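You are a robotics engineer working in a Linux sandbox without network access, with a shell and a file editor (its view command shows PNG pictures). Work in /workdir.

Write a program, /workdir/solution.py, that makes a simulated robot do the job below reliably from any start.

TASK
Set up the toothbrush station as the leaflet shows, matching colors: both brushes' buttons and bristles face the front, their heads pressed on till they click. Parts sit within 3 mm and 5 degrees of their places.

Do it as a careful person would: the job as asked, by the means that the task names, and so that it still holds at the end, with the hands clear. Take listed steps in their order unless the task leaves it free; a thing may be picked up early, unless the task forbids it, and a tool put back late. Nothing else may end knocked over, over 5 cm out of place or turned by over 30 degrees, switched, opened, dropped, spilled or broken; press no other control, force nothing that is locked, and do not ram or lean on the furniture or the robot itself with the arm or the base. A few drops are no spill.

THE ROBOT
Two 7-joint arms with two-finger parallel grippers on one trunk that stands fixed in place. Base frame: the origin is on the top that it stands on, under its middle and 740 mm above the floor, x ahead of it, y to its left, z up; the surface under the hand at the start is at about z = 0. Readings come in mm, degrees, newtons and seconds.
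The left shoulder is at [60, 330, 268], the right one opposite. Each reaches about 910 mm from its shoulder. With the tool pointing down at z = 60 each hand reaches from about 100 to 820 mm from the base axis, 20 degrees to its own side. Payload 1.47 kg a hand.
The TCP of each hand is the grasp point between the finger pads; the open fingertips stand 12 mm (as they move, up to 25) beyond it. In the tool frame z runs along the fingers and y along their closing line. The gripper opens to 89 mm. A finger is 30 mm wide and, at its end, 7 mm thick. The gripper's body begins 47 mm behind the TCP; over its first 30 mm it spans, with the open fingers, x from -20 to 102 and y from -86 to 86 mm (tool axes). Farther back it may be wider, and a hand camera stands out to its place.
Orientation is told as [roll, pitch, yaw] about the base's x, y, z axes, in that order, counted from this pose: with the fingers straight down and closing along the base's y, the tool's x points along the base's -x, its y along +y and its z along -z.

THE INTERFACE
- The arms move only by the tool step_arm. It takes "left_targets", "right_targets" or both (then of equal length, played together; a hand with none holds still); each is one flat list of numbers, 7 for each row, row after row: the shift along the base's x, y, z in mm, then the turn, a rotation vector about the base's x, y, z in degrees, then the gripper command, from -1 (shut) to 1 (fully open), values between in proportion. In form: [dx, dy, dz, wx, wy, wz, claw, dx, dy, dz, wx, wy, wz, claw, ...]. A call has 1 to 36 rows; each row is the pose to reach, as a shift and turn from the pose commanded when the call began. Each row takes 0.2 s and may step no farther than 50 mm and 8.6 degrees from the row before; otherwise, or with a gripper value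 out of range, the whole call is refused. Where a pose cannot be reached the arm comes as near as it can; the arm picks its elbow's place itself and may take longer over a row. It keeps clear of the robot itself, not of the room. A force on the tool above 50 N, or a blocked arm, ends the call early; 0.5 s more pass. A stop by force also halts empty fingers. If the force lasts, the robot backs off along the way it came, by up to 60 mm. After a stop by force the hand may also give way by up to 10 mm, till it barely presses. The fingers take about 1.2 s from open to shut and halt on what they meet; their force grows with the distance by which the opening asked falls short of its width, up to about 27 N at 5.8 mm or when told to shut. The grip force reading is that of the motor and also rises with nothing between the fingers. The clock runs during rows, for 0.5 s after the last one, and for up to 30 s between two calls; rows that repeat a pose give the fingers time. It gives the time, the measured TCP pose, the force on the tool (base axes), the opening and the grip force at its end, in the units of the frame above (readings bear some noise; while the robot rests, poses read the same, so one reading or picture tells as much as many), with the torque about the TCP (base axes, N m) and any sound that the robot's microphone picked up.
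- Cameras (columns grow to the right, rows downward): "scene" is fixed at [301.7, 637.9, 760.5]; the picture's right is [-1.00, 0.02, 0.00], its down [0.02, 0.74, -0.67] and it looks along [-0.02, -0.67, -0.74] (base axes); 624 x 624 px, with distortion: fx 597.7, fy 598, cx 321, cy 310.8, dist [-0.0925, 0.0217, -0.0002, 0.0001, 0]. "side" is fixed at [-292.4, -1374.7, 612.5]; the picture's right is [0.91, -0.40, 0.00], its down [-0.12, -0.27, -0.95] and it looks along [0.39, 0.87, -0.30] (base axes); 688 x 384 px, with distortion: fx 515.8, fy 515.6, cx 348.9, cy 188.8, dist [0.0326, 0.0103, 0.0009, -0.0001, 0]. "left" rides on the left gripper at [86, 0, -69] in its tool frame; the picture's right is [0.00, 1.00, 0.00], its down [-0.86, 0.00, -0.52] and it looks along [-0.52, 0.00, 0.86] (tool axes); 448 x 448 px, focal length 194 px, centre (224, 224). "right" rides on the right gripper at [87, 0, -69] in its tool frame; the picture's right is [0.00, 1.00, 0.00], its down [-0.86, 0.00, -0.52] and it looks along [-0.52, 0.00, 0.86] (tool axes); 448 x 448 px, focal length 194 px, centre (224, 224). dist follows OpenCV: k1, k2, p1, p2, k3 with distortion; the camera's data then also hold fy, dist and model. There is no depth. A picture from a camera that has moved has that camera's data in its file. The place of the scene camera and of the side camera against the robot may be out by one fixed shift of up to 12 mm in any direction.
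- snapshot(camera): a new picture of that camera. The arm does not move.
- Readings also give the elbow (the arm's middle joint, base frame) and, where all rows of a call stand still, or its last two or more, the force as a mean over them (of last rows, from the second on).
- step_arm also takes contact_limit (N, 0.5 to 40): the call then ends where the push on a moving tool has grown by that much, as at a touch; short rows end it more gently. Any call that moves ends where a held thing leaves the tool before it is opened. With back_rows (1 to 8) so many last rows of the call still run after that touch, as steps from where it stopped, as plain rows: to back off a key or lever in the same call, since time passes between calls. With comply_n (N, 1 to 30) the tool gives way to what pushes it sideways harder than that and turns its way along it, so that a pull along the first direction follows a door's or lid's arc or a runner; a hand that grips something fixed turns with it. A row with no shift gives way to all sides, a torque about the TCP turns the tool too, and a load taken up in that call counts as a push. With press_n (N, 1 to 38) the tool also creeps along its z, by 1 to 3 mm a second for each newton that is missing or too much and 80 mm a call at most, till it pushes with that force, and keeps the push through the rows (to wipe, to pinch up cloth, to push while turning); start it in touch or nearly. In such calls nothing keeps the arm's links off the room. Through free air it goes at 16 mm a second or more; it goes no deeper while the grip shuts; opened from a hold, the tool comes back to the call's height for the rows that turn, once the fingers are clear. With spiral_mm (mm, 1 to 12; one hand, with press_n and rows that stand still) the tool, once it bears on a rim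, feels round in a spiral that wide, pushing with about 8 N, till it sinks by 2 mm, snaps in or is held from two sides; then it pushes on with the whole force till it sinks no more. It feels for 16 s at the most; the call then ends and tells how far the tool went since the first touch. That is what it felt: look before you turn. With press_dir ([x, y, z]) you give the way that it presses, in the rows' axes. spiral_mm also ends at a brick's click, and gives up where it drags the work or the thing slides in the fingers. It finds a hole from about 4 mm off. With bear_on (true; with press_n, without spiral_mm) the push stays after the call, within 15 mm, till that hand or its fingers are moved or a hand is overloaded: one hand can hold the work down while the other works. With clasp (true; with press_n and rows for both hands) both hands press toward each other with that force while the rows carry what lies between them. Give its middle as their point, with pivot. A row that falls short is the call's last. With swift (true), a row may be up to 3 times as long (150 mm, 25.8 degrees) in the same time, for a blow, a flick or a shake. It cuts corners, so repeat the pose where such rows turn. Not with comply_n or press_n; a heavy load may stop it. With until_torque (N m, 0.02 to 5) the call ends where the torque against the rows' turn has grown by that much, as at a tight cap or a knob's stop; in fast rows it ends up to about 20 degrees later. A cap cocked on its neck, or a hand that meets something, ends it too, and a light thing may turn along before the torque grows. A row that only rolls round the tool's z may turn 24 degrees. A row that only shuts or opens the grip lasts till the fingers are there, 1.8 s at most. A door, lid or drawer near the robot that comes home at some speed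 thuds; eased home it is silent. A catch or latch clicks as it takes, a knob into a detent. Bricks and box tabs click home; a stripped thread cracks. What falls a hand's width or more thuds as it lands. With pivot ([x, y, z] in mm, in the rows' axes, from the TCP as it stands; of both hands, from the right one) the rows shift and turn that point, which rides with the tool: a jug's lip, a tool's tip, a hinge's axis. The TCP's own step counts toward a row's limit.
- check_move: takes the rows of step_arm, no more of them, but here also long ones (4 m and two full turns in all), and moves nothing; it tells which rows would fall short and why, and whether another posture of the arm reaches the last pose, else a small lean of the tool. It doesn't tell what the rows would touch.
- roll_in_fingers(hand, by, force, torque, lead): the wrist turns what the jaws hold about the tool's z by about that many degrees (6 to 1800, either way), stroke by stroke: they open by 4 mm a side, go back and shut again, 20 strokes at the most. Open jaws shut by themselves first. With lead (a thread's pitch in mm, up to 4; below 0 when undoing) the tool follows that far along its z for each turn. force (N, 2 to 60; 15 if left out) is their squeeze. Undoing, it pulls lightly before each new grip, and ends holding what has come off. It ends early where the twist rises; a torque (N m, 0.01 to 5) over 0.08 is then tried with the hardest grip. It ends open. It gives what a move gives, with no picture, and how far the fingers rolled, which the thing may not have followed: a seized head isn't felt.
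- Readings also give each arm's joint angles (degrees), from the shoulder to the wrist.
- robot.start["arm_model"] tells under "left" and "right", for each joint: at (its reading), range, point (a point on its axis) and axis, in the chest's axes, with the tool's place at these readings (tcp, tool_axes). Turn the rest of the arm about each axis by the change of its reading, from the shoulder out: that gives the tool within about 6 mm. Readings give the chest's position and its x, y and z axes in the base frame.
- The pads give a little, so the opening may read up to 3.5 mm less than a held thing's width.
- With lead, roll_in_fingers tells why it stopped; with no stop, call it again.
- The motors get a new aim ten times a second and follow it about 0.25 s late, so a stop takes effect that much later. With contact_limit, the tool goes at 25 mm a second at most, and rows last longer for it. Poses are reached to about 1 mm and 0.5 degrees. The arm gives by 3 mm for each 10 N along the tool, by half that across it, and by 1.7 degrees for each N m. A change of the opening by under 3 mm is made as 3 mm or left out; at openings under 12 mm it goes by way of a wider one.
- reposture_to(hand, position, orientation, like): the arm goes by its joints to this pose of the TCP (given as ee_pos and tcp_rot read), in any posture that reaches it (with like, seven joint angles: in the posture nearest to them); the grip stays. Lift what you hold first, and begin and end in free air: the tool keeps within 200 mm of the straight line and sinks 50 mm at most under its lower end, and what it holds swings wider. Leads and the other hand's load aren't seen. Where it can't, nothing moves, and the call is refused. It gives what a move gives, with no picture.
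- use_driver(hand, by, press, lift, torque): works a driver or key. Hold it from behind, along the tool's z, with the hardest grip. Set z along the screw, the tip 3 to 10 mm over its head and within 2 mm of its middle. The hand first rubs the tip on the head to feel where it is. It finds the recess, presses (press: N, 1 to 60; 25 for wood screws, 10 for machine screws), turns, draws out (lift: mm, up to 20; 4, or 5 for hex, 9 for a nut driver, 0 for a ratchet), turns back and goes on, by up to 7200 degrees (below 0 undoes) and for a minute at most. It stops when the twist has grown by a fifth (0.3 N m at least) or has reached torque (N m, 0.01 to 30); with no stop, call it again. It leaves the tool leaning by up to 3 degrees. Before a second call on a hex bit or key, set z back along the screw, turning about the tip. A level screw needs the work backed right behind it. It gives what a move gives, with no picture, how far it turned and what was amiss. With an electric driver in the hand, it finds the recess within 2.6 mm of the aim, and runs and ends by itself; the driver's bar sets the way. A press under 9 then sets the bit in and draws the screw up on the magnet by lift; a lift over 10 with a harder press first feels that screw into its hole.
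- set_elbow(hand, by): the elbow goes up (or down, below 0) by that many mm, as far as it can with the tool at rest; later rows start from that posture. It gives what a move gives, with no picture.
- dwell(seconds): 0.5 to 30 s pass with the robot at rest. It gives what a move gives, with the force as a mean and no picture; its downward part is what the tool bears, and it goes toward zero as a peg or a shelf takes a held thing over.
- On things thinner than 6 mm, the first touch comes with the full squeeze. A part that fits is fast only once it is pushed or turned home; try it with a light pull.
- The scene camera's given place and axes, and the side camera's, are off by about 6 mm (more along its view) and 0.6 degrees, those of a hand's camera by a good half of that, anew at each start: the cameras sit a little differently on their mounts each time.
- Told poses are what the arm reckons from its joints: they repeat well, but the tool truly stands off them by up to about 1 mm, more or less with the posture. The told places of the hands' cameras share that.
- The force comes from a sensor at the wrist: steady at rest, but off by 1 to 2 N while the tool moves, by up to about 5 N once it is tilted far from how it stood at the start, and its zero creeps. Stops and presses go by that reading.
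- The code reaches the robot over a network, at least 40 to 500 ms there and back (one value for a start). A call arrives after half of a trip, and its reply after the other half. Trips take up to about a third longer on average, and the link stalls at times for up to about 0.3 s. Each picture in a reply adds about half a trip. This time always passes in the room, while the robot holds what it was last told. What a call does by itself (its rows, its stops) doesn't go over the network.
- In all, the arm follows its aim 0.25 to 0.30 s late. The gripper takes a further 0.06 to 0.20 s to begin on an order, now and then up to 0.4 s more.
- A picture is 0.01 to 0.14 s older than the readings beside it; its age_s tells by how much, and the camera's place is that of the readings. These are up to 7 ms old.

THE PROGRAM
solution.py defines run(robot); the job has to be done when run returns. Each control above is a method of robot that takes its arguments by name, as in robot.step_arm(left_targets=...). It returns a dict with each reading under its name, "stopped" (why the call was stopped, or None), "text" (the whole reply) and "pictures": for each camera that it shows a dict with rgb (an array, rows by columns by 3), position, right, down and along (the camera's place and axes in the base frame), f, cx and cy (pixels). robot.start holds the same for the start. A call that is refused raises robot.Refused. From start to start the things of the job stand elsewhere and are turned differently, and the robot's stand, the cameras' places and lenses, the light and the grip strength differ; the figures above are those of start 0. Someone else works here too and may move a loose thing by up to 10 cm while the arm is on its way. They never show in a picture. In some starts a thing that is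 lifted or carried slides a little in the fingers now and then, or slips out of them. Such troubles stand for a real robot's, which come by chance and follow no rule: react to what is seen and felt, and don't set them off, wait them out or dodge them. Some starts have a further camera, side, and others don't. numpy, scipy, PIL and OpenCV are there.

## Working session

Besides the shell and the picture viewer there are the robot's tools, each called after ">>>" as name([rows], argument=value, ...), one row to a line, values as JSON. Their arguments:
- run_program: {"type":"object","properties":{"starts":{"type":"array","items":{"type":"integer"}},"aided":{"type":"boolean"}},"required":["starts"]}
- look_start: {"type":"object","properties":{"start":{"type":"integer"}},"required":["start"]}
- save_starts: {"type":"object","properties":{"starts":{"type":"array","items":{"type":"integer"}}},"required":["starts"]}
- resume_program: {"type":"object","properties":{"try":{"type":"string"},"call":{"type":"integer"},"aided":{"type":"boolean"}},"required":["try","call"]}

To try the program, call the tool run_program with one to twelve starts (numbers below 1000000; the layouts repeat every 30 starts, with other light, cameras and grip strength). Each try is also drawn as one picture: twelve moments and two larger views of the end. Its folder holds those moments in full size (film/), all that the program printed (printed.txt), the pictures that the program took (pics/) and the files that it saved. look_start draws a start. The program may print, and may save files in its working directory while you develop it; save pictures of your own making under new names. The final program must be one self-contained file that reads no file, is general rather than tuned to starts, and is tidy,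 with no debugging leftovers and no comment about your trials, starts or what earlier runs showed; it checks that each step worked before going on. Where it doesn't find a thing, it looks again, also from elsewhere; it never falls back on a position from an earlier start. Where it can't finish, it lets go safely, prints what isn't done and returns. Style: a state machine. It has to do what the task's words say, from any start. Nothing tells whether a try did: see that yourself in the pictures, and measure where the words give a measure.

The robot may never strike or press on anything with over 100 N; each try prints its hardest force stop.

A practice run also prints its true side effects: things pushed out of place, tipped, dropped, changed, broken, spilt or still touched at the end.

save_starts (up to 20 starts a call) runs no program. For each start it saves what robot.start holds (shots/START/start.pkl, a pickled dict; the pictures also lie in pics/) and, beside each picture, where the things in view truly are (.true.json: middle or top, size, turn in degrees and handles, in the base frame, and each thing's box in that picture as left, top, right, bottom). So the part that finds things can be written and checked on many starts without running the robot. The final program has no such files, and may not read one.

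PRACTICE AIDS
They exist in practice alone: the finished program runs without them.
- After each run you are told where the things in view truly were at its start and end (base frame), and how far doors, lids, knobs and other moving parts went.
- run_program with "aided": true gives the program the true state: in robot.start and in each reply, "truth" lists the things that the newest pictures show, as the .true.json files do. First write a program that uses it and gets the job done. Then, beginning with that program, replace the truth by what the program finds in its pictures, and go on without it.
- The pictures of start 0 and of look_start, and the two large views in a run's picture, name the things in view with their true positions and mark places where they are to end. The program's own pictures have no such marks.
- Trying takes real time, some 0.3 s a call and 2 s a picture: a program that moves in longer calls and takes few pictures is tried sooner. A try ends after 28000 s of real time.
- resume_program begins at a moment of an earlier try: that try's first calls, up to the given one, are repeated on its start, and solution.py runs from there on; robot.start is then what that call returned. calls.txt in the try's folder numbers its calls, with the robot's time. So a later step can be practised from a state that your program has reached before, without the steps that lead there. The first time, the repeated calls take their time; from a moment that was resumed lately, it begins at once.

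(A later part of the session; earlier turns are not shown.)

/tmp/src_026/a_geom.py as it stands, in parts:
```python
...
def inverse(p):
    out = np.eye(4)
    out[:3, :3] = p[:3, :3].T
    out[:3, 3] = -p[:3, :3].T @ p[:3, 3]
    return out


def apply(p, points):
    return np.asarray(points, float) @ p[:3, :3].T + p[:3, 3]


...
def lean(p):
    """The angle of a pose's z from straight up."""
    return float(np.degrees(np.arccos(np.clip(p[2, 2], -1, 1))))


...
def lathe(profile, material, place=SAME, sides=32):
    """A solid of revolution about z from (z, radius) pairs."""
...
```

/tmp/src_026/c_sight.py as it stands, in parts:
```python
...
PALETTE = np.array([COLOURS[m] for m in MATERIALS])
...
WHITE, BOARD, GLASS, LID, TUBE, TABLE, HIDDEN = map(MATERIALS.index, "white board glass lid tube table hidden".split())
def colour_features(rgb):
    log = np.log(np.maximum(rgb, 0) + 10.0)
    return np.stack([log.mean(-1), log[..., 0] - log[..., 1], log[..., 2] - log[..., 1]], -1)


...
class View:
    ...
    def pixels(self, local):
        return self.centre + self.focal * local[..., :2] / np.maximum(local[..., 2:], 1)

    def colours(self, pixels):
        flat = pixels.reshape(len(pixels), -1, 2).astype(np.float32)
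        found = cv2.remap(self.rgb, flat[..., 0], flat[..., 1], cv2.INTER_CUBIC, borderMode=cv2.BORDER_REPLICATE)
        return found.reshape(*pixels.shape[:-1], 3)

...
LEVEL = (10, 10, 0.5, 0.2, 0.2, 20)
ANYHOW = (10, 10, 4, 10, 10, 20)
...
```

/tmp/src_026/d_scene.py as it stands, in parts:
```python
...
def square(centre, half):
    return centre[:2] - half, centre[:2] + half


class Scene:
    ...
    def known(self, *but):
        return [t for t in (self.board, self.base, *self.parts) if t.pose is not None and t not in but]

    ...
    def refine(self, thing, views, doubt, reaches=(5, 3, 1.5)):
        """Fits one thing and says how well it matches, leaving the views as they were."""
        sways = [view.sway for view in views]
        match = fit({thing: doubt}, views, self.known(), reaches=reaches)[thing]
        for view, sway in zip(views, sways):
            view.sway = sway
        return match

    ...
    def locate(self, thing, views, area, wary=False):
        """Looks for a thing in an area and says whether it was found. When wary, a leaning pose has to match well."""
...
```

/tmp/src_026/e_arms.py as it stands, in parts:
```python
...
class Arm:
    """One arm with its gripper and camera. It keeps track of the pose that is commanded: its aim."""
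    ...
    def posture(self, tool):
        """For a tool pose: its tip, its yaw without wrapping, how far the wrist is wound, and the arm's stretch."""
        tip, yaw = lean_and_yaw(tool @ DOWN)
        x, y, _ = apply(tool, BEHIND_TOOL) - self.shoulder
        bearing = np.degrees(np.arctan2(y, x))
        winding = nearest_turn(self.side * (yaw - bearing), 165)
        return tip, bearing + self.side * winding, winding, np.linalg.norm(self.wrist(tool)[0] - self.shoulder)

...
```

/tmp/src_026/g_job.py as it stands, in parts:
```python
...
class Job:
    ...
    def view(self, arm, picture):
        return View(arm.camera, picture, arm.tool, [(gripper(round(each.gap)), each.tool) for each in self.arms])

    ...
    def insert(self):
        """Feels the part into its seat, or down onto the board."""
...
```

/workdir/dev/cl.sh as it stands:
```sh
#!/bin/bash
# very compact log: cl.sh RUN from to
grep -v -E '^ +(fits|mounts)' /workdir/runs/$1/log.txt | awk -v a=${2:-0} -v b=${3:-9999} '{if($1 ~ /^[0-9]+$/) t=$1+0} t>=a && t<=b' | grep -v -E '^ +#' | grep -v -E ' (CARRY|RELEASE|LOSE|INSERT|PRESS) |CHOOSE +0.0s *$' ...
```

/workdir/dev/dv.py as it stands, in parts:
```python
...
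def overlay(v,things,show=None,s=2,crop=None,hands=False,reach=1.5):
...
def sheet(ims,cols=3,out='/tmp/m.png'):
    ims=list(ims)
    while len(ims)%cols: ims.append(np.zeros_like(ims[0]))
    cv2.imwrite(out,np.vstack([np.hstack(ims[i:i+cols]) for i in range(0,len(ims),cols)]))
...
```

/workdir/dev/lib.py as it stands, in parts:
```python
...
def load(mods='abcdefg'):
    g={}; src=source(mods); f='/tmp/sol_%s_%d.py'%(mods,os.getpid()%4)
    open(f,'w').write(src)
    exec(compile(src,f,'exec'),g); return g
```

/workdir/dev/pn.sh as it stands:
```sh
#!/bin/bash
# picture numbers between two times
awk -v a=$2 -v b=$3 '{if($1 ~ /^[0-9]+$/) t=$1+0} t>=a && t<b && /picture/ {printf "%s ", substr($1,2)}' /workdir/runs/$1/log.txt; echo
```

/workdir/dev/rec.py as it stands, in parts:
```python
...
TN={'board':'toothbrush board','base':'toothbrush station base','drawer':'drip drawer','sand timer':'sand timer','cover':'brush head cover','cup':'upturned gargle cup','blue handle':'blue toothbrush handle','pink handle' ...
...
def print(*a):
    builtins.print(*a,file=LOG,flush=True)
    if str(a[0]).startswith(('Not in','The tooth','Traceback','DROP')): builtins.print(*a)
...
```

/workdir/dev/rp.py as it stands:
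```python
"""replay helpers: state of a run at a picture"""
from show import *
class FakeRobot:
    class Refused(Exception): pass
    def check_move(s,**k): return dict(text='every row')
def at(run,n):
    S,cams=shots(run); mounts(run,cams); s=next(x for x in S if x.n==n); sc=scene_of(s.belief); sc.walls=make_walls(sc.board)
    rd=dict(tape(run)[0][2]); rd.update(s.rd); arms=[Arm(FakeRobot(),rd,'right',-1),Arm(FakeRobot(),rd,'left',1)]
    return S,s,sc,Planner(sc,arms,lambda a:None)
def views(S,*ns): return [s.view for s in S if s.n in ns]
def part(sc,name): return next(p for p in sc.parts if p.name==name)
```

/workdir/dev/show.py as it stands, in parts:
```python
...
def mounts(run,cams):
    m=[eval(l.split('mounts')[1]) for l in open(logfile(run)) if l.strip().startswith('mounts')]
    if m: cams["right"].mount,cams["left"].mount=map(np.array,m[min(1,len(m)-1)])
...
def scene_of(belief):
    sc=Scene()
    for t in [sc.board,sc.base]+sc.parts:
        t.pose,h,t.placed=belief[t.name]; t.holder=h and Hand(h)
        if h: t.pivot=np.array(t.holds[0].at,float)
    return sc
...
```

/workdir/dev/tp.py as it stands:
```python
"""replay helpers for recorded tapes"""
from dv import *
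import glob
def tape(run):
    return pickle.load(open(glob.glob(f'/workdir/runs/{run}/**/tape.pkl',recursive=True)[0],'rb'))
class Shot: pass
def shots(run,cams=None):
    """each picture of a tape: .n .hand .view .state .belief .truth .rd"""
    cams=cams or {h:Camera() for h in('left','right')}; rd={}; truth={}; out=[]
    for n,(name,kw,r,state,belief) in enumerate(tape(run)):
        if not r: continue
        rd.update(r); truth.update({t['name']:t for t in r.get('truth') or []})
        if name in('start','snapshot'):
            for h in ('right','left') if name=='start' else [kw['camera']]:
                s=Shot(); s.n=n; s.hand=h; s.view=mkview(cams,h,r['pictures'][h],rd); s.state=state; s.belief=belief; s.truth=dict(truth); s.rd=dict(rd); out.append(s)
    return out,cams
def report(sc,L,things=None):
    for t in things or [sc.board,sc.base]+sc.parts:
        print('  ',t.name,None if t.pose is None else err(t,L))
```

```bash
cd /workdir/dev; bash cl.sh 026_start74 230 800 125 | grep -v -E 'GRASP' | head -90; echo; bash cl.sh 026_start61 640 800 125 | grep -v -E 'sand timer|GRASP' | tail -22
```

```text
235 APPROACH sand timer err [ 0.5 0.3 -0.4] lean 0.1/0 
242 ALIGN sand timer err [0.3 1.7 2.3] lean 0.1/0 | in hand [-0.1 1.3 -3.1] [-0.2 -0.1 0.2]
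249 VERIFY sand timer err [-1. 0.4 3.7] lean 0.3/0 | off [-0.2 1.6 0.3 0. ] placed True
254 CHOOSE yellow head right hold z68 pick [ -0.1 0.1 -86.3 111.5 172. ] place [ -0.2 0.1 -90.1 121. 329.8] SEAT
259 APPROACH yellow head err [-1.9 1.4 -0.1] yaw 3.7 lean 0.3/0 
 FORGET base
266 ALIGN yellow head err [0.5 2. 0. ] yaw -0.1 lean 0.2/1 | base MISSING | in hand [-0. 0. 0.2] [-0.1 0.1 -0.2]
266 REPLAN 
282 FIND 
288 REPLAN yellow head right hold z68 pick [ 0. 0. -50. 22.6 425.2] place [ -0.1 0.1 -90.1 120.6 329.2] SEAT
 FORGET base
292 ALIGN yellow head err [0.1 1.5 0.1] yaw 0.1 lean 0.1/0 | base MISSING | in hand [ 0. 0. -0.] [0. 0. 0.]
292 REPLAN 
308 FIND 
314 REPLAN yellow head right hold z68 pick [ 0. -0. -50. 22.6 425. ] place [ -0.1 0.1 -90.1 120.7 329.3] SEAT
318 ALIGN yellow head err [ 1.2 0.1 -1.8] yaw 0.9 lean 3.1/0 | in hand [-0.5 1. 1.3] [ 0.4 -3. -0.7]
 FORGET base
324 VERIFY yellow head err [-1.8 1.9 0.2] yaw 2.3 lean 1.2/0 | base MISSING
336 FIND 
336 CHOOSE yellow head right hold z68 pick [ 0.4 1.1 -89.7 119.9 331.2] place [ -0.2 0. -90.2 121.1 329. ] SEAT
 FORGET base
341 APPROACH yellow head err [-1.7 1.6 0.4] yaw 2.3 lean 1.1/0 | base MISSING
352 FIND 
352 CHOOSE yellow head right hold z68 pick [ 0.6 0.9 -89.7 119.8 329.8] place [ -0.1 0.1 -90.2 121.1 328.8] SEAT
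359 APPROACH yellow head err [-1.4 1.4 0.4] yaw 2.3 lean 1.1/0 
368 VERIFY yellow head err [-1.3 2.6 3.8] yaw -1.1 lean 0.5/0 | off [0. 0.6 0.4 0.1] placed True
368 CHOOSE green head right hold z68 pick [ -0. -0. -96.1 114.9 245. ] place [ -0.1 0.1 -90.2 124. 341. ] SEAT
 FORGET base
371 APPROACH green head err [-1.5 1.9 -1.4] yaw -4.6 lean 0.2/0 | base MISSING
383 FIND 
383 CHOOSE green head right hold z68 pick [ -0.1 0.2 -94.6 114. 243.9] place [ -0.2 0. -90.2 124.1 341.1] SEAT
390 APPROACH green head err [-1.2 1.5 -1.3] yaw -0.9 lean 0.3/0 
398 ALIGN green head err [-1.2 -0.3 0.1] yaw 0.0 lean 1.2/1 | in hand [-1.4 -1.4 -0.2] [-0.3 -1. -0. ]
404 VERIFY green head err [-1.5 3.1 4. ] yaw 2.8 lean 0.6/0 | off [0. 1.4 0.7 0. ] placed True
404 CHOOSE cover right hold z104 pick [ -2.1 0.9 -24.6 24.2 304.9] place [ -0.2 0. -0.2 32.3 350.2] SEAT
408 APPROACH cover err [-3. -1.9 3.1] lean 2.2/0 
408 CHOOSE cover right hold z104 pick [ -1.9 1.1 -24.6 23.1 300.9] place [ -0.2 0. -0.2 32.3 350.2] SEAT
413 APPROACH cover err [-3.1 -1.6 3.1] lean 2.1/0 
 FORGET base
420 ALIGN cover err [-1.5 -2.4 3.6] lean 0.2/3 | base MISSING | in hand [-0.5 0. -0.6] [-0.1 -0.1 -0.1]
420 REPLAN 
436 FIND 
442 REPLAN cover right hold z104 pick [ -0. 0. -50. 22.6 425.1] place [ 0.1 0.1 -0.1 31.7 348.4] SEAT
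 FORGET base
446 ALIGN cover err [-2.4 -2.4 4. ] lean 0.2/3 | base MISSING | in hand [-0. 0. 0.] [0. 0. 0.]
446 REPLAN 
462 FIND 
 drawer err [52.8 2.1 0.7] yaw 180.0 lean 2.4/0
 sand timer err [-61.5 1.9 -0.3] lean 0.3/0
 yellow head err [ 3.6 207.9 0. ] yaw 179.4 lean 0.5/0
 green head err [ 3.8 159.5 0. ] yaw -176.8 lean 0.7/0
468 REPLAN cover right hold z104 pick [ 0. 0. -50. 22.6 425.2] place [ -0. 0. 0.2 49.2 461.5] SEAT
 FORGET base
 FORGET sand timer
473 ALIGN cover err [-1.5 -2.1 3.4] lean 0.3/3 | base MISSING | in hand [-0. 0. 0.] [0. 0. 0.]
473 REPLAN 
 FORGET yellow head
490 FIND 
 sand timer MISSING
490 REPLAN 
505 FIND 
512 REPLAN cover right hold z104 pick [ -0. -0. -50. 22.6 424.8] place [ -0. 0.1 -0.1 31.8 349. ] SEAT
516 ALIGN cover err [-0.2 -0.8 3.4] lean 1.6/2 | in hand [-2.3 -0.3 0.1] [-1.3 0.2 0.1]
 FORGET base
525 VERIFY cover err [-0.1 -2.1 0.8] lean 0.3/0 | base MISSING
536 FIND 
542 CHOOSE cup left hold z68 pick [ -5.1 8.7 30. 21.5 151.6] place [ -2.1 9.6 14.9 49. 394.9] SEAT
549 APPROACH cup err [0.3 0.3 1. ] lean 0.2/0 
DROP cup near [289. 236.9 188.9]
559 RECOVER 
 FORGET cup
 FORGET base
571 FIND 
 base MISSING
589 FIND 
595 CHOOSE cup left hold z68 pick [ -2.6 10. 15. 21.9 182.1] place [ -2.2 9.7 14.8 48.8 395.3] SEAT
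600 APPROACH cup err [-0.6 -0.6 1.3] lean 0.4/0 
 FORGET base
609 ALIGN cup err [-0.6 1. 1.1] lean 0.4/1 | base MISSING | in hand [ 0.2 -0. 0.5] [ 0. 0.2 -0. ]
609 REPLAN 
 FORGET pink handle
626 FIND 
632 REPLAN cup left hold z68 pick [ -0. 0. 50. 22.5 425.2] place [ -2.1 9.5 14.5 48.5 394.3] SEAT
638 ALIGN cup err [-1.4 2.8 1.4] lean 0.4/0 | in hand [ 1.2 2.7 -0.2] [ 0.1 -0.3 0.5]
 FORGET base
644 VERIFY cup err [ 0.2 -0.1 1.6] lean 0.1/0 | base MISSING
660 FIND 
666 CHOOSE pink handle left hold z128 pick [ 0.1 0. -11.7 12.1 351.5] place [ -0. -0.1 14.6 65.4 453.1] SEAT
670 APPROACH pink handle err [-0.4 0.7 0.9] yaw -45.5 lean 0.2/0 
675 CHOOSE pink handle right hold z128 pick [ -0.1 -0.1 -70.5 123.7 552.2] place [ -0. -0.1 -0.4 40.9 374.6] SEAT

676 FIND 
 blue head MISSING
726 FIND 
 blue head MISSING
776 FIND 
 blue head MISSING
DROP test: out of time
786 FINISH 
```

```bash
cd /workdir/dev; export OMP_NUM_THREADS=1; head -60 ../runs/026_start74/log.txt | grep -v '#' | cut -c1-150 | head -26; grep -h mounts ../runs/026_start74/log.txt | uniq; bash cl.sh 026_start74 40 230 125 | head -40; grep -B1 -A2 'FORGET base' ../runs/026_start74/log.txt | grep -o -E '#[0-9]+ picture [a-z]+|base:[0-9./]+' | tr '\n' ' '
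```

```text
    0     1 FIND_STATION 0.5s 
        board err [-1.6  7.8 -6.2] yaw 0.2 lean 0.1/0
        base err [-0.2 -5.8  0.8] yaw -0.2 lean 0.4/0
        mounts [[5.46, 0.47, 9.46, -0.14, 0.41, -0.25], [-4.11, -2.95, 1.55, 0.2, -0.37, 0.41]]
        fits base:0.87/1117 base:0.16/1092 board:0.80/627
   29   198 SURVEY    10.2s 
        board err [-0.2  1.2 -5.7] yaw 0.1 lean 0.1/0
        base err [0.5 0.1 0.2] yaw 0.1 lean 0.2/0
        drawer err [-0.9 -0.2  0.2] yaw 0.7 lean 4.9/6
        sand timer err [ 0.7  0.3 -0.3] lean 0.0/0
        yellow head err [-11.  -29.1 -41.4] yaw -112.7 lean 71.9/0
        green head err [ 0.5  0.  -0.4] yaw -6.1 lean 0.0/0
        cover err [1.6 4.3 3.1] lean 2.3/0
        cup err [-0.6  0.7  0.8] lean 0.1/0
        pink handle err [-0.   0.8  0.6] yaw -0.8 lean 0.1/0
        blue handle err [-0.1  0.7  0.6] yaw -1.2 lean 0.2/0
        blue head MISSING
        pink head MISSING
        mounts [[0.09, 0.73, -0.27, -0.06, 0.02, 0.04], [-1.42, -3.43, 1.06, -0.02, 0.17, 0.55]]
   29   198 CHOOSE    0.0s 
      FORGET base
      FORGET yellow head
   77   470 FIND      4.4s 
        board err [-0.2  1.2 -5.7] yaw 0.1 lean 0.1/0
        base err [0.4 1.9 1.4] yaw 0.1 lean 0.1/0
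        drawer err [-0.9 -0.2  0.2] yaw 0.7 lean 4.9/6
        mounts [[5.46, 0.47, 9.46, -0.14, 0.41, -0.25], [-4.11, -2.95, 1.55, 0.2, -0.37, 0.41]]
        mounts [[0.09, 0.73, -0.27, -0.06, 0.02, 0.04], [-1.42, -3.43, 1.06, -0.02, 0.17, 0.55]]
77 FIND 
86 CHOOSE drawer right hold z10 pick [ 6.3 -12.1 -136. 223.8 367.9] place [ 0. -9.9 -179.9 246.5 253.1] ASIDE
92 APPROACH drawer err [-0.9 -0.2 0.2] yaw 0.7 lean 4.9/6 
96 RECOVER 
96 CHOOSE drawer right hold z10 pick [ -0.7 -4.9 43.7 40.3 401.6] place [ -0. 0.1 0.1 59.6 274.2] ASIDE
104 APPROACH drawer err [-0.8 0. 1.3] yaw 2.3 lean 5.1/6 
108 GRASP drawer err [-0.7 0.9 1.5] yaw 0.2 lean 5.1/5 
112 ALIGN drawer err [1.4 1. 3.9] yaw 0.2 lean 1.3/2 | in hand [-1.5 0.1 -0.6] [ 1.2 -0.8 -0. ]
117 VERIFY drawer err [-0.9 -1. 3.5] yaw -0.2 lean 0.8/0 | off [92.3 3.5 1. 0.3] placed False
117 CHOOSE drawer right hold z10 pick [ -0.1 -0.8 -0.2 60.8 270. ] place [ -0. 0.1 0.1 48.5 327.6] SEAT
 FORGET base
120 APPROACH drawer err [-0.9 -0.3 4.2] yaw 0.0 lean 0.9/0 | base MISSING
132 FIND 
132 CHOOSE drawer right hold z10 pick [ 0.1 -0.9 0. 60.6 269.4] place [ -0.1 0.1 -0.1 49. 327.2] SEAT
141 APPROACH drawer err [-1.2 -0.8 4.7] yaw -0.1 lean 0.0/0 
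145 GRASP drawer err [-1.1 0.5 4.8] yaw -0.1 lean 0.1/0 
151 BACK_OFF 
151 ALIGN drawer err [-1.8 -0.3 3.3] yaw -0.0 lean 1.0/0 | in hand [ 0.3 -0. 1.3] [ 0.5 -0.8 -0.1]
158 BACK_OFF 
162 BACK_OFF 
166 BACK_OFF 
171 BACK_OFF 
 FORGET base
183 VERIFY drawer err [-1.1 -1.2 5. ] yaw -0.4 lean 2.4/0 | base MISSING
194 FIND 
200 CHOOSE sand timer left hold z68 pick [ -0. -0. 0. 38.3 478.2] place [ -0.1 0.1 -0.1 44.1 446.9] SEAT
 FORGET base
206 APPROACH sand timer err [ 0.7 0.4 -0.4] lean 0.1/0 | base MISSING
222 FIND 
229 CHOOSE sand timer left hold z68 pick [ -0. -0.1 0. 38.3 477.9] place [ -0.2 0.1 -0.1 44. 446.9] SEAT
#45 picture left #69 picture right base:0.50/422 base:0.74/415 #108 picture right base:0.37/886 base:0.81/923 #121 picture left base:0.60/2031 base:0.82/2049 #155 picture right base:0.77/1157 base:0.90/1128 #169 picture right base:0.55/1146 base:0.87/1040 #187 picture right base:0.55/1030 base:0.70/951 #199 picture right base:0.71/1069 base:0.88/1042 #223 picture right base:0.80/714 base:0.87/679 #257 picture right base:0.78/690 base:0.78/694 #271 picture right base:0.72/722 base:0.74/722 #285 picture right #312 picture right base:0.74/631 base:0.77/637 #342 picture left #362 picture left base:0.87/603 base:0.86/597 #380 picture left base:0.80/635 base:0.92/534 
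```

```bash
cd /workdir/dev; export OMP_NUM_THREADS=1; awk '/FIND_STATION/,/SURVEY/' ../runs/026_start74/log.txt | grep '#' | cut -c1-230; python show.py 026_start74 0 $(bash pn.sh 026_start74 0 29) x1.1
```

```text
      #1 l rows 16 lim None at [329.7, 470.1, 379.6] [-0.1, -0.2, 50.0] miss [-0.3  0.1 -0.4] F [-0.1, 0.2, 0.2] gap 88.8 elb 535 J7 -144  
      #2 check right hand would fall short: row 5, 6, 7 (row 5: joint 2, 7 at its end (1 is at the shoulder); short by 7.0 mm and 54.0 degrees; another posture of the arm reaches the last pose)
      #3 check right hand would fall short: row 5, 6, 7, 8, 9, 10 (row 5: the arm would meet the robot's body; short by 14.0 mm and 82.0 degrees; another posture of the arm reaches the last pose)
      #4 check right hand would fall short: row 5, 6, 7, 8 (row 5: joint 2, 7 at its end (1 is at the shoulder); short by 25.0 mm and 100.0 degrees; another posture of the arm reaches the last pose)
      #5 check right hand would fall short: row 5, 6 (row 5: joint 2, 7 at its end (1 is at the shoulder); short by 31.0 mm and 110.0 degrees; another posture of the arm reaches the last pose)
      #6 r rows 24 lim None at [299.4, -566.4, 330.2] [0.2, 0.1, 162.6] miss [-0.4  0.5 -0. ] F [-0.3, -0.1, -0.2] gap 88.8 elb 551 J7 -25  
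      #7 r rows 23 lim None at [330.1, -469.7, 379.5] [0.1, -0.2, -50.0] miss [ 0.1  0.3 -0.5] F [-0.2, -0.3, -0.3] gap 88.8 elb 537 J7 -146  
      #9 l rows 12 lim None at [297.9, 214.2, 259.9] [-0.1, 0.3, 15.0] miss [ 0.1  0.  -0.1] F [0.0, 0.3, 0.3] gap 88.8 elb 518 J7 -142  
      #10 picture left 
      #12 l rows 9 lim None at [238.0, 73.6, 234.7] [-0.1, -25.0, 4.8] miss [ 0.2 -0.6 -0.3] F [-0.2, 0.1, -0.1] gap 88.8 elb 493 J7 -119  
      #13 picture left 
      #15 l rows 17 lim None at [357.9, 24.7, 235.2] [0.1, 0.2, 89.8] miss [0.1 0.5 0.2] F [-0.2, 0.3, 0.1] gap 88.8 elb 562 J7 -53  
      #16 picture left 
      #18 l rows 16 lim None at [338.1, 154.4, 239.9] [0.4, -0.3, 170.0] miss [ 0.3  0.2 -0.1] F [-0.3, -0.2, 0.3] gap 88.8 elb 523 J7 -1  
      #19 picture left Traceback (most recent call last):
  File "/workdir/dev/show.py", line 20, in <module>
    sc=scene_of(s.belief)
  File "/workdir/dev/show.py", line 13, in scene_of
    t.pose,h,t.placed=belief[t.name]; t.holder=h and Hand(h)
                      ~~~~~~^^^^^^^^
TypeError: 'NoneType' object is not subscriptable
```

View /tmp/m.png

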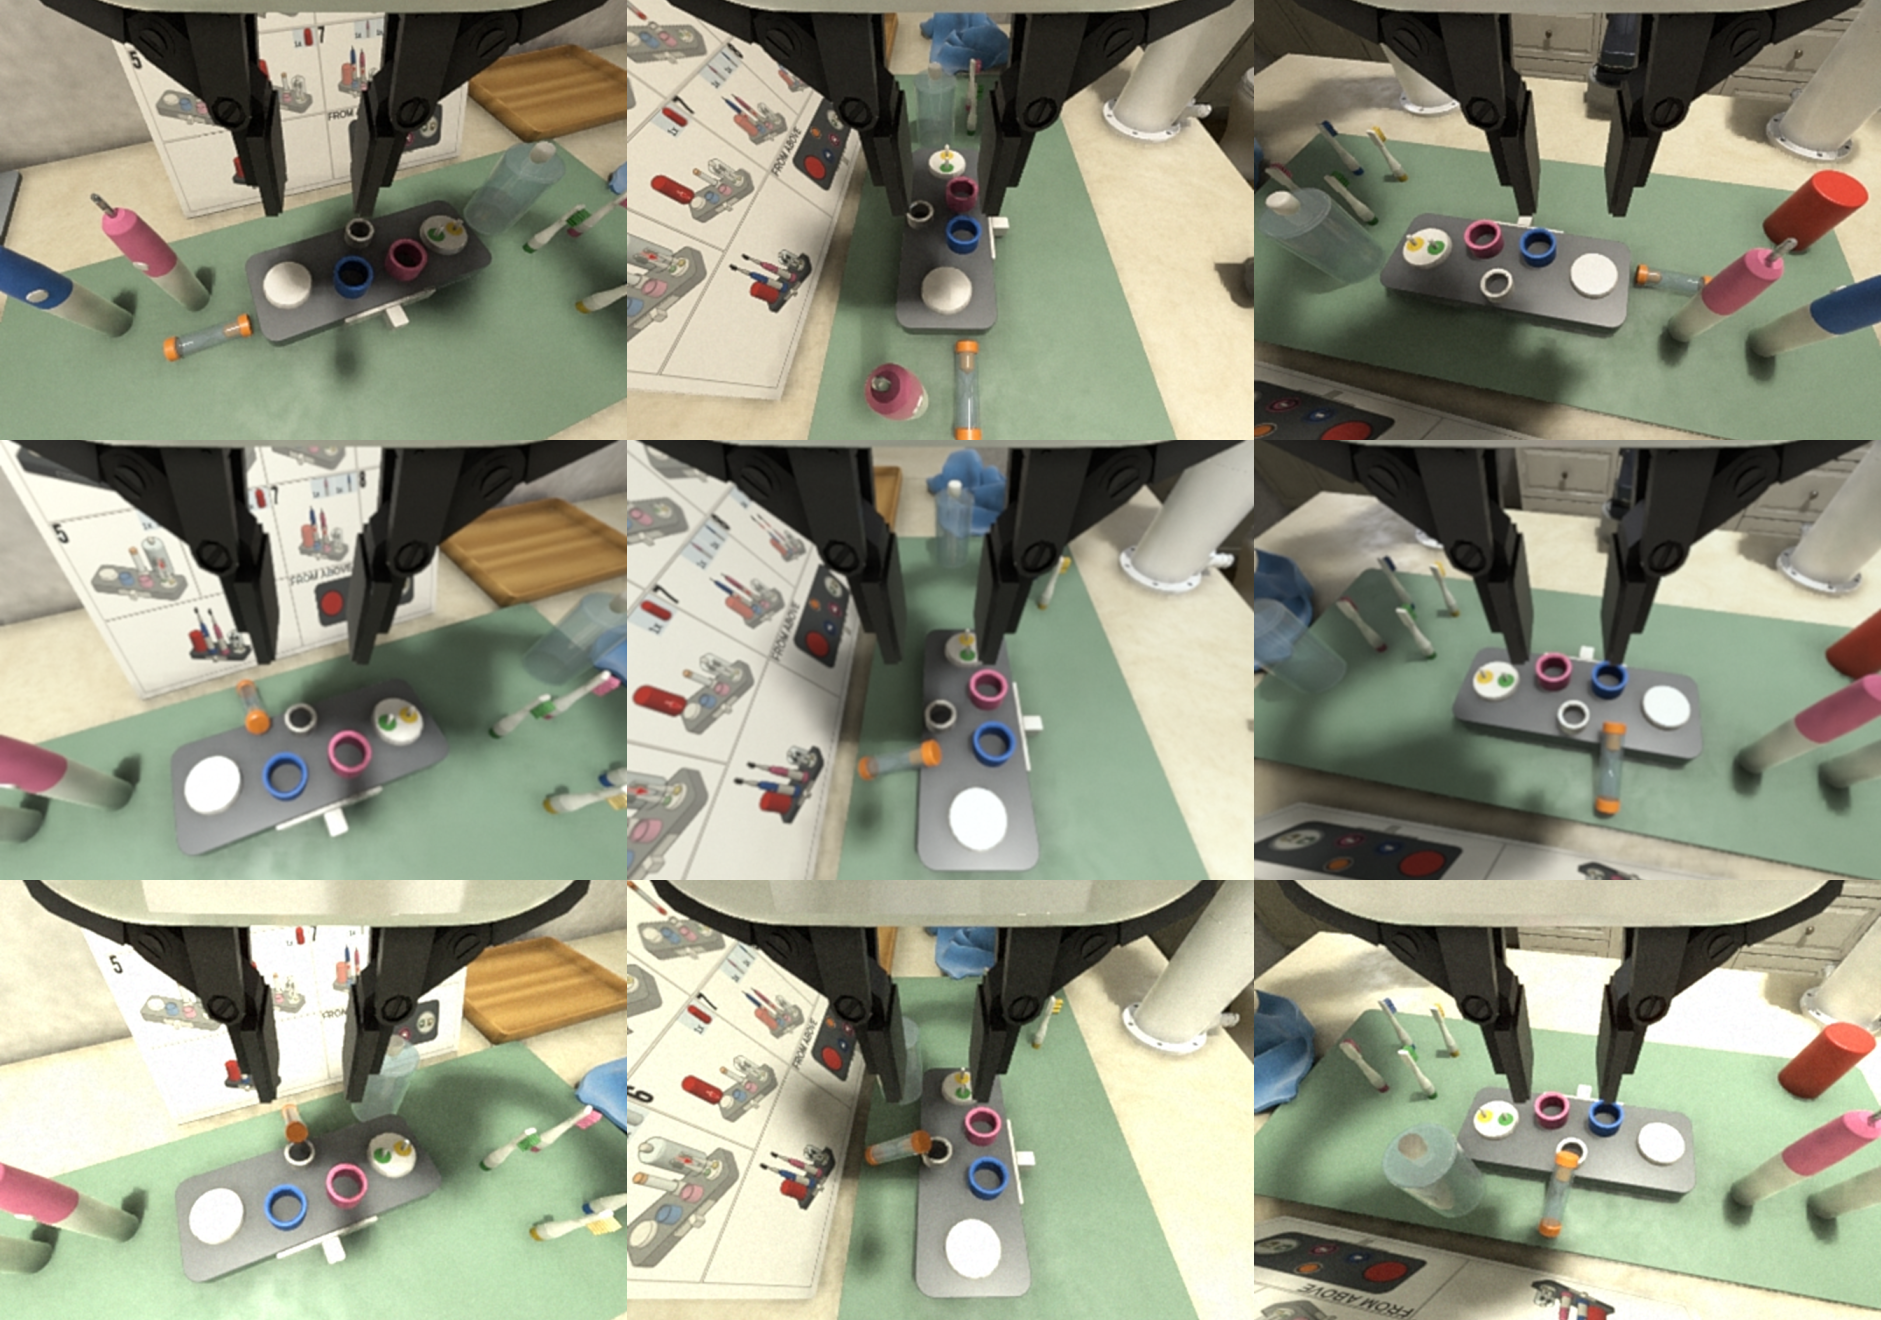

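```bash
cd /workdir/dev; export OMP_NUM_THREADS=1; python - <<'E'
from tp import *
T=tape('026_start74'); st=T[0][2]; print(st['right_joint angles'],st['right_ee_pos'],st['right_tcp_rot'],st['right_elbow']); print(T[6][2]['right_joint angles'],T[7][2]['right_joint angles'])
for s in range(30):
    st=pickle.load(open(f'/workdir/shots/{s}/start.pkl','rb')); o=[]
    for h,sd in(('right',-1),('left',1)):
        a=Arm(None,st,h,sd); o.append(f"{np.round(st[h+'_joint angles']).astype(int)} w{a.posture(a.tool)[2]:.0f}")
    if any(abs(st[h+'_joint angles'][6]+135)>30 or abs(st[h+'_joint angles'][1])>60 or abs(st[h+'_joint angles'][2])>60 for h in('left','right')): print(s,*o)
E
```

```text
[-69.6, -15.0, 9.5, 124.4, 2.6, 70.4, 118.7] [266.5, -673.4, 275.5] [0.0, 0.0, 0.0] [59.0, -302.8, 564.1]
[-38.2, -28.0, -4.9, 126.5, -2.5, 81.3, -24.7] [-1.1, -34.9, -17.4, 121.5, -9.8, 91.9, -145.8]
5 [-58 -34  33 120  18  89 151] w-11 [  46  -11   -6  114   -1   77 -140] w39
14 [-59 -36  46 127  26  81 156] w0 [  35  -10    4  110    1   80 -141] w40
17 [ 105  -35  -82   97  -35   89 -154] w0 [  48  -18  -11  119   -3   78 -141] w36
21 [-50 -42  27 130  18  89 151] w-9 [  24    5   14   98   -1   76 -142] w37
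26 [-53 -44  34 129  23  90 152] w-2 [  22    7   17  103   -2   70 -140] w38
28 [-68 -28  48 126  21  75 151] w-10 [  48  -14  -10  122   -2   72 -141] w37
29 [-57 -36  37 130  21  81 151] w-8 [   8   17   30   88   -8   78 -141] w34
```

```bash
cd /workdir/dev; export OMP_NUM_THREADS=1; cat > /tmp/d3.py <<'E'
import sys; sys.path.insert(0,'/workdir/dev')
from rp import *
ims=[]
for run,ns,c in (('026_start65',(94,97,100),(401,-5)),('026_start61',(68,71,74),(430,-30))):
    S,s,sc,P=at(run,ns[-1]); t=part(sc,'sand timer'); V=views(S,*ns); print(sc.locate(t,V,square(np.array(c),200),False),t.centre,lean(t.pose),s.truth[TN[t.name]]['centre'])
    print(sc.refine(t,V,ANYHOW,(2.5,1.5)))
    for v in V:
        u=np.clip(v.pixels(apply(inverse(v.pose),t.centre)).astype(int),50,398); ims.append(overlay(v,sc.known(),[t],s=6,crop=(u[0]-50,u[1]-50,u[0]+50,u[1]+50)))
sheet(ims,3)
E
python /tmp/d3.py
```

```text
True [378.9 101.   15.7] 94.05357117249481 [379.0, 100.0, 20.0]
Match(share=np.float64(0.5784618113177438), length=np.float64(586.4264788555033))
True [469.1  12.9  34.9] 119.19509031364461 [469.0, 13.0, 36.0]
Match(share=np.float64(0.6845112177859956), length=np.float64(543.446482016375))
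```

View /tmp/m.png

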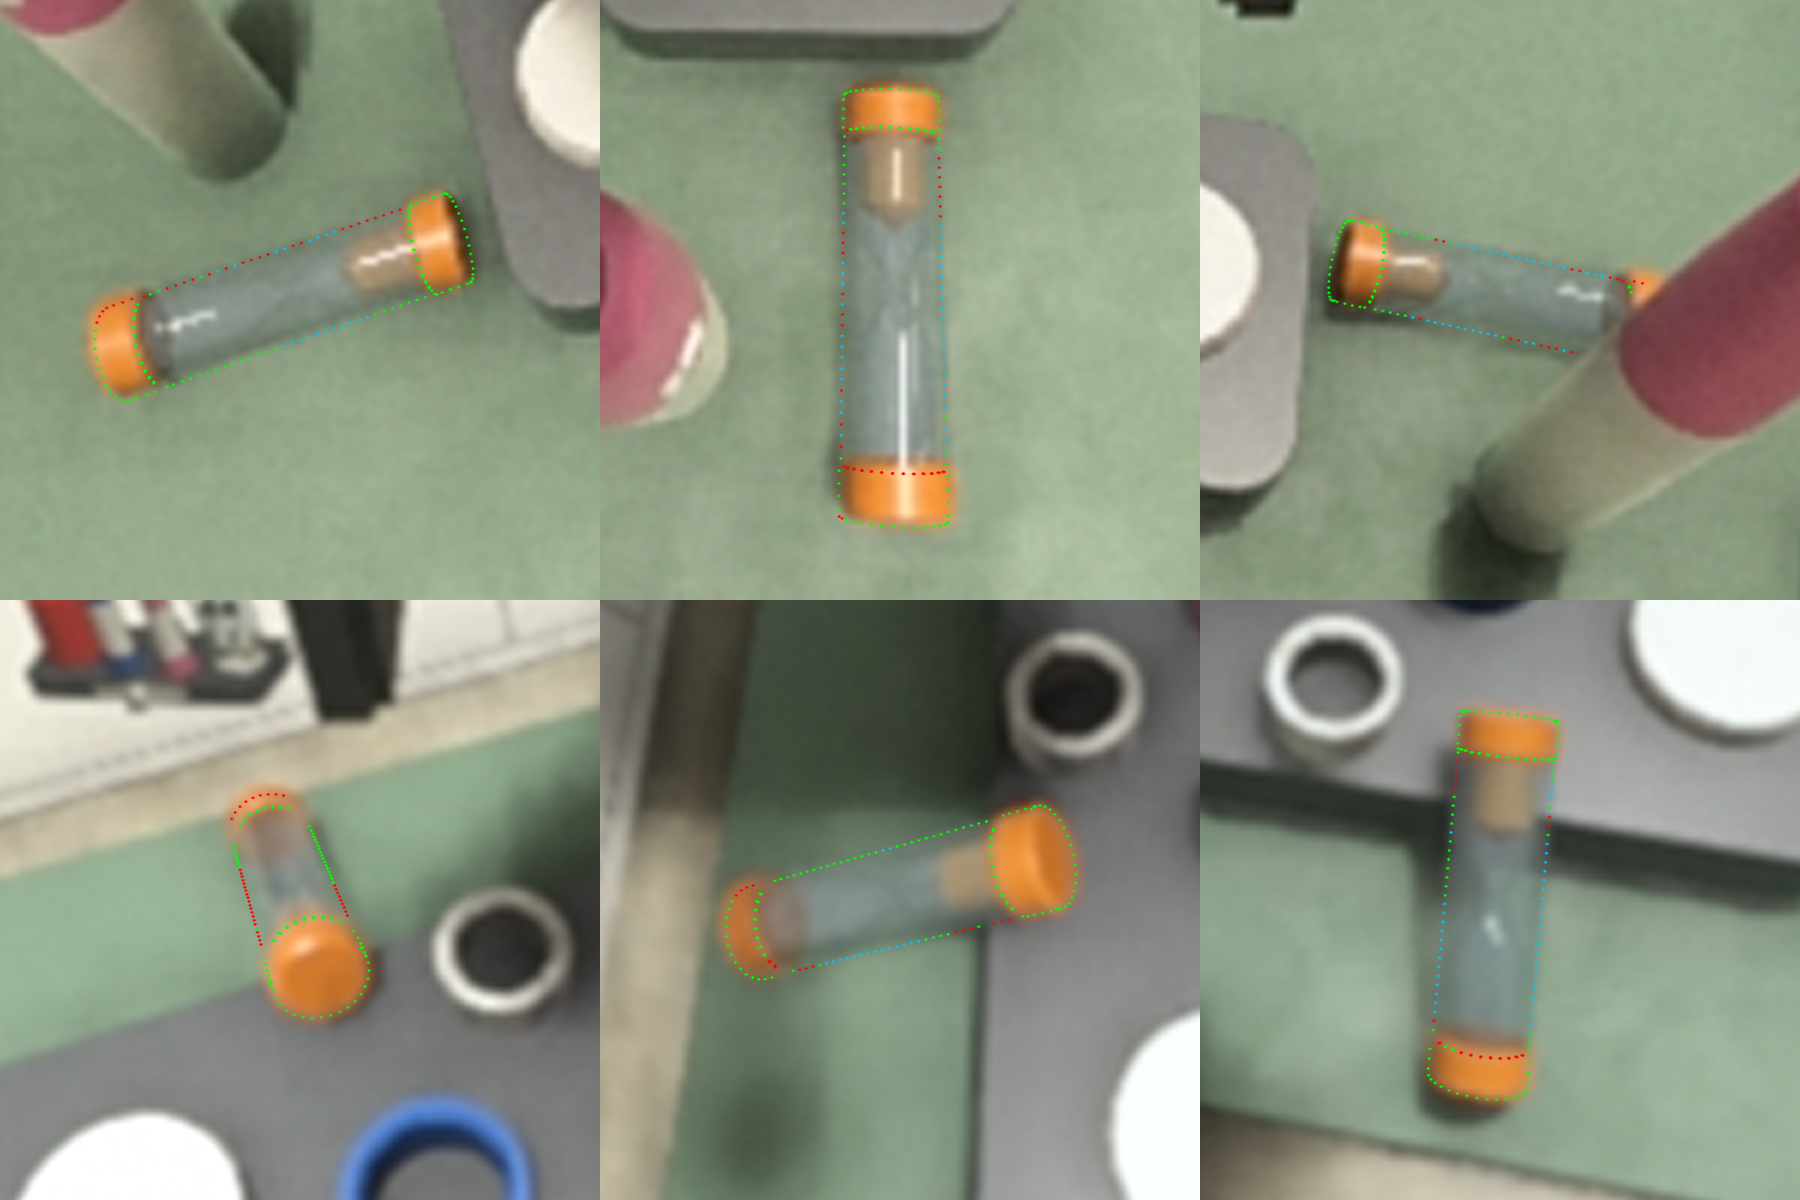

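```bash
cd /workdir/dev; export OMP_NUM_THREADS=1; cat > /tmp/d4.py <<'E'
import sys; sys.path.insert(0,'/workdir/dev')
from rp import *
cases=[]
for run,ns,c in (('026_start65',(94,97,100),(401,-5)),('026_start61',(68,71,74),(430,-30)),('026_start68',(98,101,104),(430,-80))):
    S,s,sc,P=at(run,ns[-1]); t=part(sc,'sand timer'); V=views(S,*ns); sc.locate(t,V,square(np.array(c),200),False); cases.append((sc,t,t.pose,V,s.truth[TN[t.name]]['centre']))
    for v in V:
        px=v.pixels(apply(inverse(v.pose)@t.pose,[(x,y,z) for z in(35,45,55) for x,y in((5,0),(-5,0),(0,5),(0,-5))])); f=np.median(colour_features(v.colours(px)),0); print(np.round(f[1:]-v.balance,2).tolist(),end=' ')
for run in ('024_start62','024_start67','024_start72','026_start65'):
    S,cams=shots(run); mounts(run,cams)
    for s in S:
        if s.state=='approach' and s.belief['sand timer'][0] is not None and np.linalg.norm((s.belief['sand timer'][0]-s.view.tool)[:2,3])<25:
            sc=scene_of(s.belief); t=part(sc,'sand timer'); cases.append((sc,t,t.pose,[s.view],s.truth[TN[t.name]]['centre'])); break
print()
def trial(r,h0,h1,R,col):
    PALETTE[TUBE]=col; out=[]; e=[]
    for sc,t,p,V,c in cases:
        t.solids=[lathe([(80-h1,R),(80,R)],'orange'),lathe([(0,R),(h0,R)],'orange'),lathe([(h0,r),(80-h1,r)],'tube')]; t.pose=p
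        m=sc.refine(t,V,ANYHOW if len(V)>1 else LEVEL,(4,2.5,1.5)); out.append(m.share); e.append(np.linalg.norm(apply(t.pose,(0,0,40))-c))
    print(r,h0,h1,R,col,np.round(out,2).tolist(),'%.3f'%np.mean(out),np.array(e))
old=(-.2,.1,.02); new=(-.2,.06,.12)
trial(10.5,8,8.5,10.8,old); trial(10.5,8,8.5,10.8,new)
for r in (10,9.5,9): trial(r,8,8.5,10.8,new)
for h0,h1 in((9,9),(8,10),(9,10),(10,10)): trial(9.6,h0,h1,11,new)
E
python /tmp/d4.py
```

```text
[0.03999999910593033, 0.12999999523162842] [0.03999999910593033, 0.12999999523162842] [0.019999999552965164, 0.11999999731779099] [0.11999999731779099, 0.09000000357627869] [0.029999999329447746, 0.10999999940395355] [0.029999999329447746, 0.11999999731779099] [0.6600000262260437, -0.49000000953674316] [0.07000000029802322, 0.05999999865889549] [0.05000000074505806, 0.10999999940395355] 
10.5 8 8.5 10.8 (-0.2, 0.1, 0.02) [0.54, 0.68, 0.37, 0.92, 0.94, 0.93, 0.92] 0.758 [ 4.9  1.5 10.1  1.1  0.9  1.2  0.9]
10.5 8 8.5 10.8 (-0.2, 0.06, 0.12) [0.62, 0.71, 0.39, 0.92, 0.94, 0.93, 0.92] 0.775 [4.6 1.5 9.8 1.1 0.9 1.2 0.9]
10 8 8.5 10.8 (-0.2, 0.06, 0.12) [0.62, 0.7, 0.39, 0.93, 0.92, 0.92, 0.91] 0.769 [5.1 1.3 9.1 1.1 1.1 1.1 0.9]
9.5 8 8.5 10.8 (-0.2, 0.06, 0.12) [0.64, 0.7, 0.39, 0.9, 0.93, 0.92, 0.89] 0.767 [5.3 1.2 8.8 1.1 1.3 1.1 0.9]
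9 8 8.5 10.8 (-0.2, 0.06, 0.12) [0.65, 0.7, 0.4, 0.78, 0.81, 0.67, 0.87] 0.697 [5.6 1.1 9.  1.2 1.4 1.  0.9]
9.6 9 9 11 (-0.2, 0.06, 0.12) [0.71, 0.74, 0.4, 0.91, 0.92, 0.86, 0.88] 0.774 [4.6 0.5 8.4 1.1 1.2 1.  0.9]
9.6 8 10 11 (-0.2, 0.06, 0.12) [0.68, 0.74, 0.4, 0.91, 0.86, 0.8, 0.89] 0.754 [5.1 1.1 9.1 1.1 1.2 1.  0.9]
9.6 9 10 11 (-0.2, 0.06, 0.12) [0.71, 0.76, 0.41, 0.91, 0.81, 0.79, 0.89] 0.751 [3.7 0.6 8.3 1.1 1.2 1.  0.9]
9.6 10 10 11 (-0.2, 0.06, 0.12) [0.71, 0.77, 0.4, 0.9, 0.82, 0.78, 0.89] 0.751 [2.4 0.6 7.6 1.1 1.2 1.  0.9]
```

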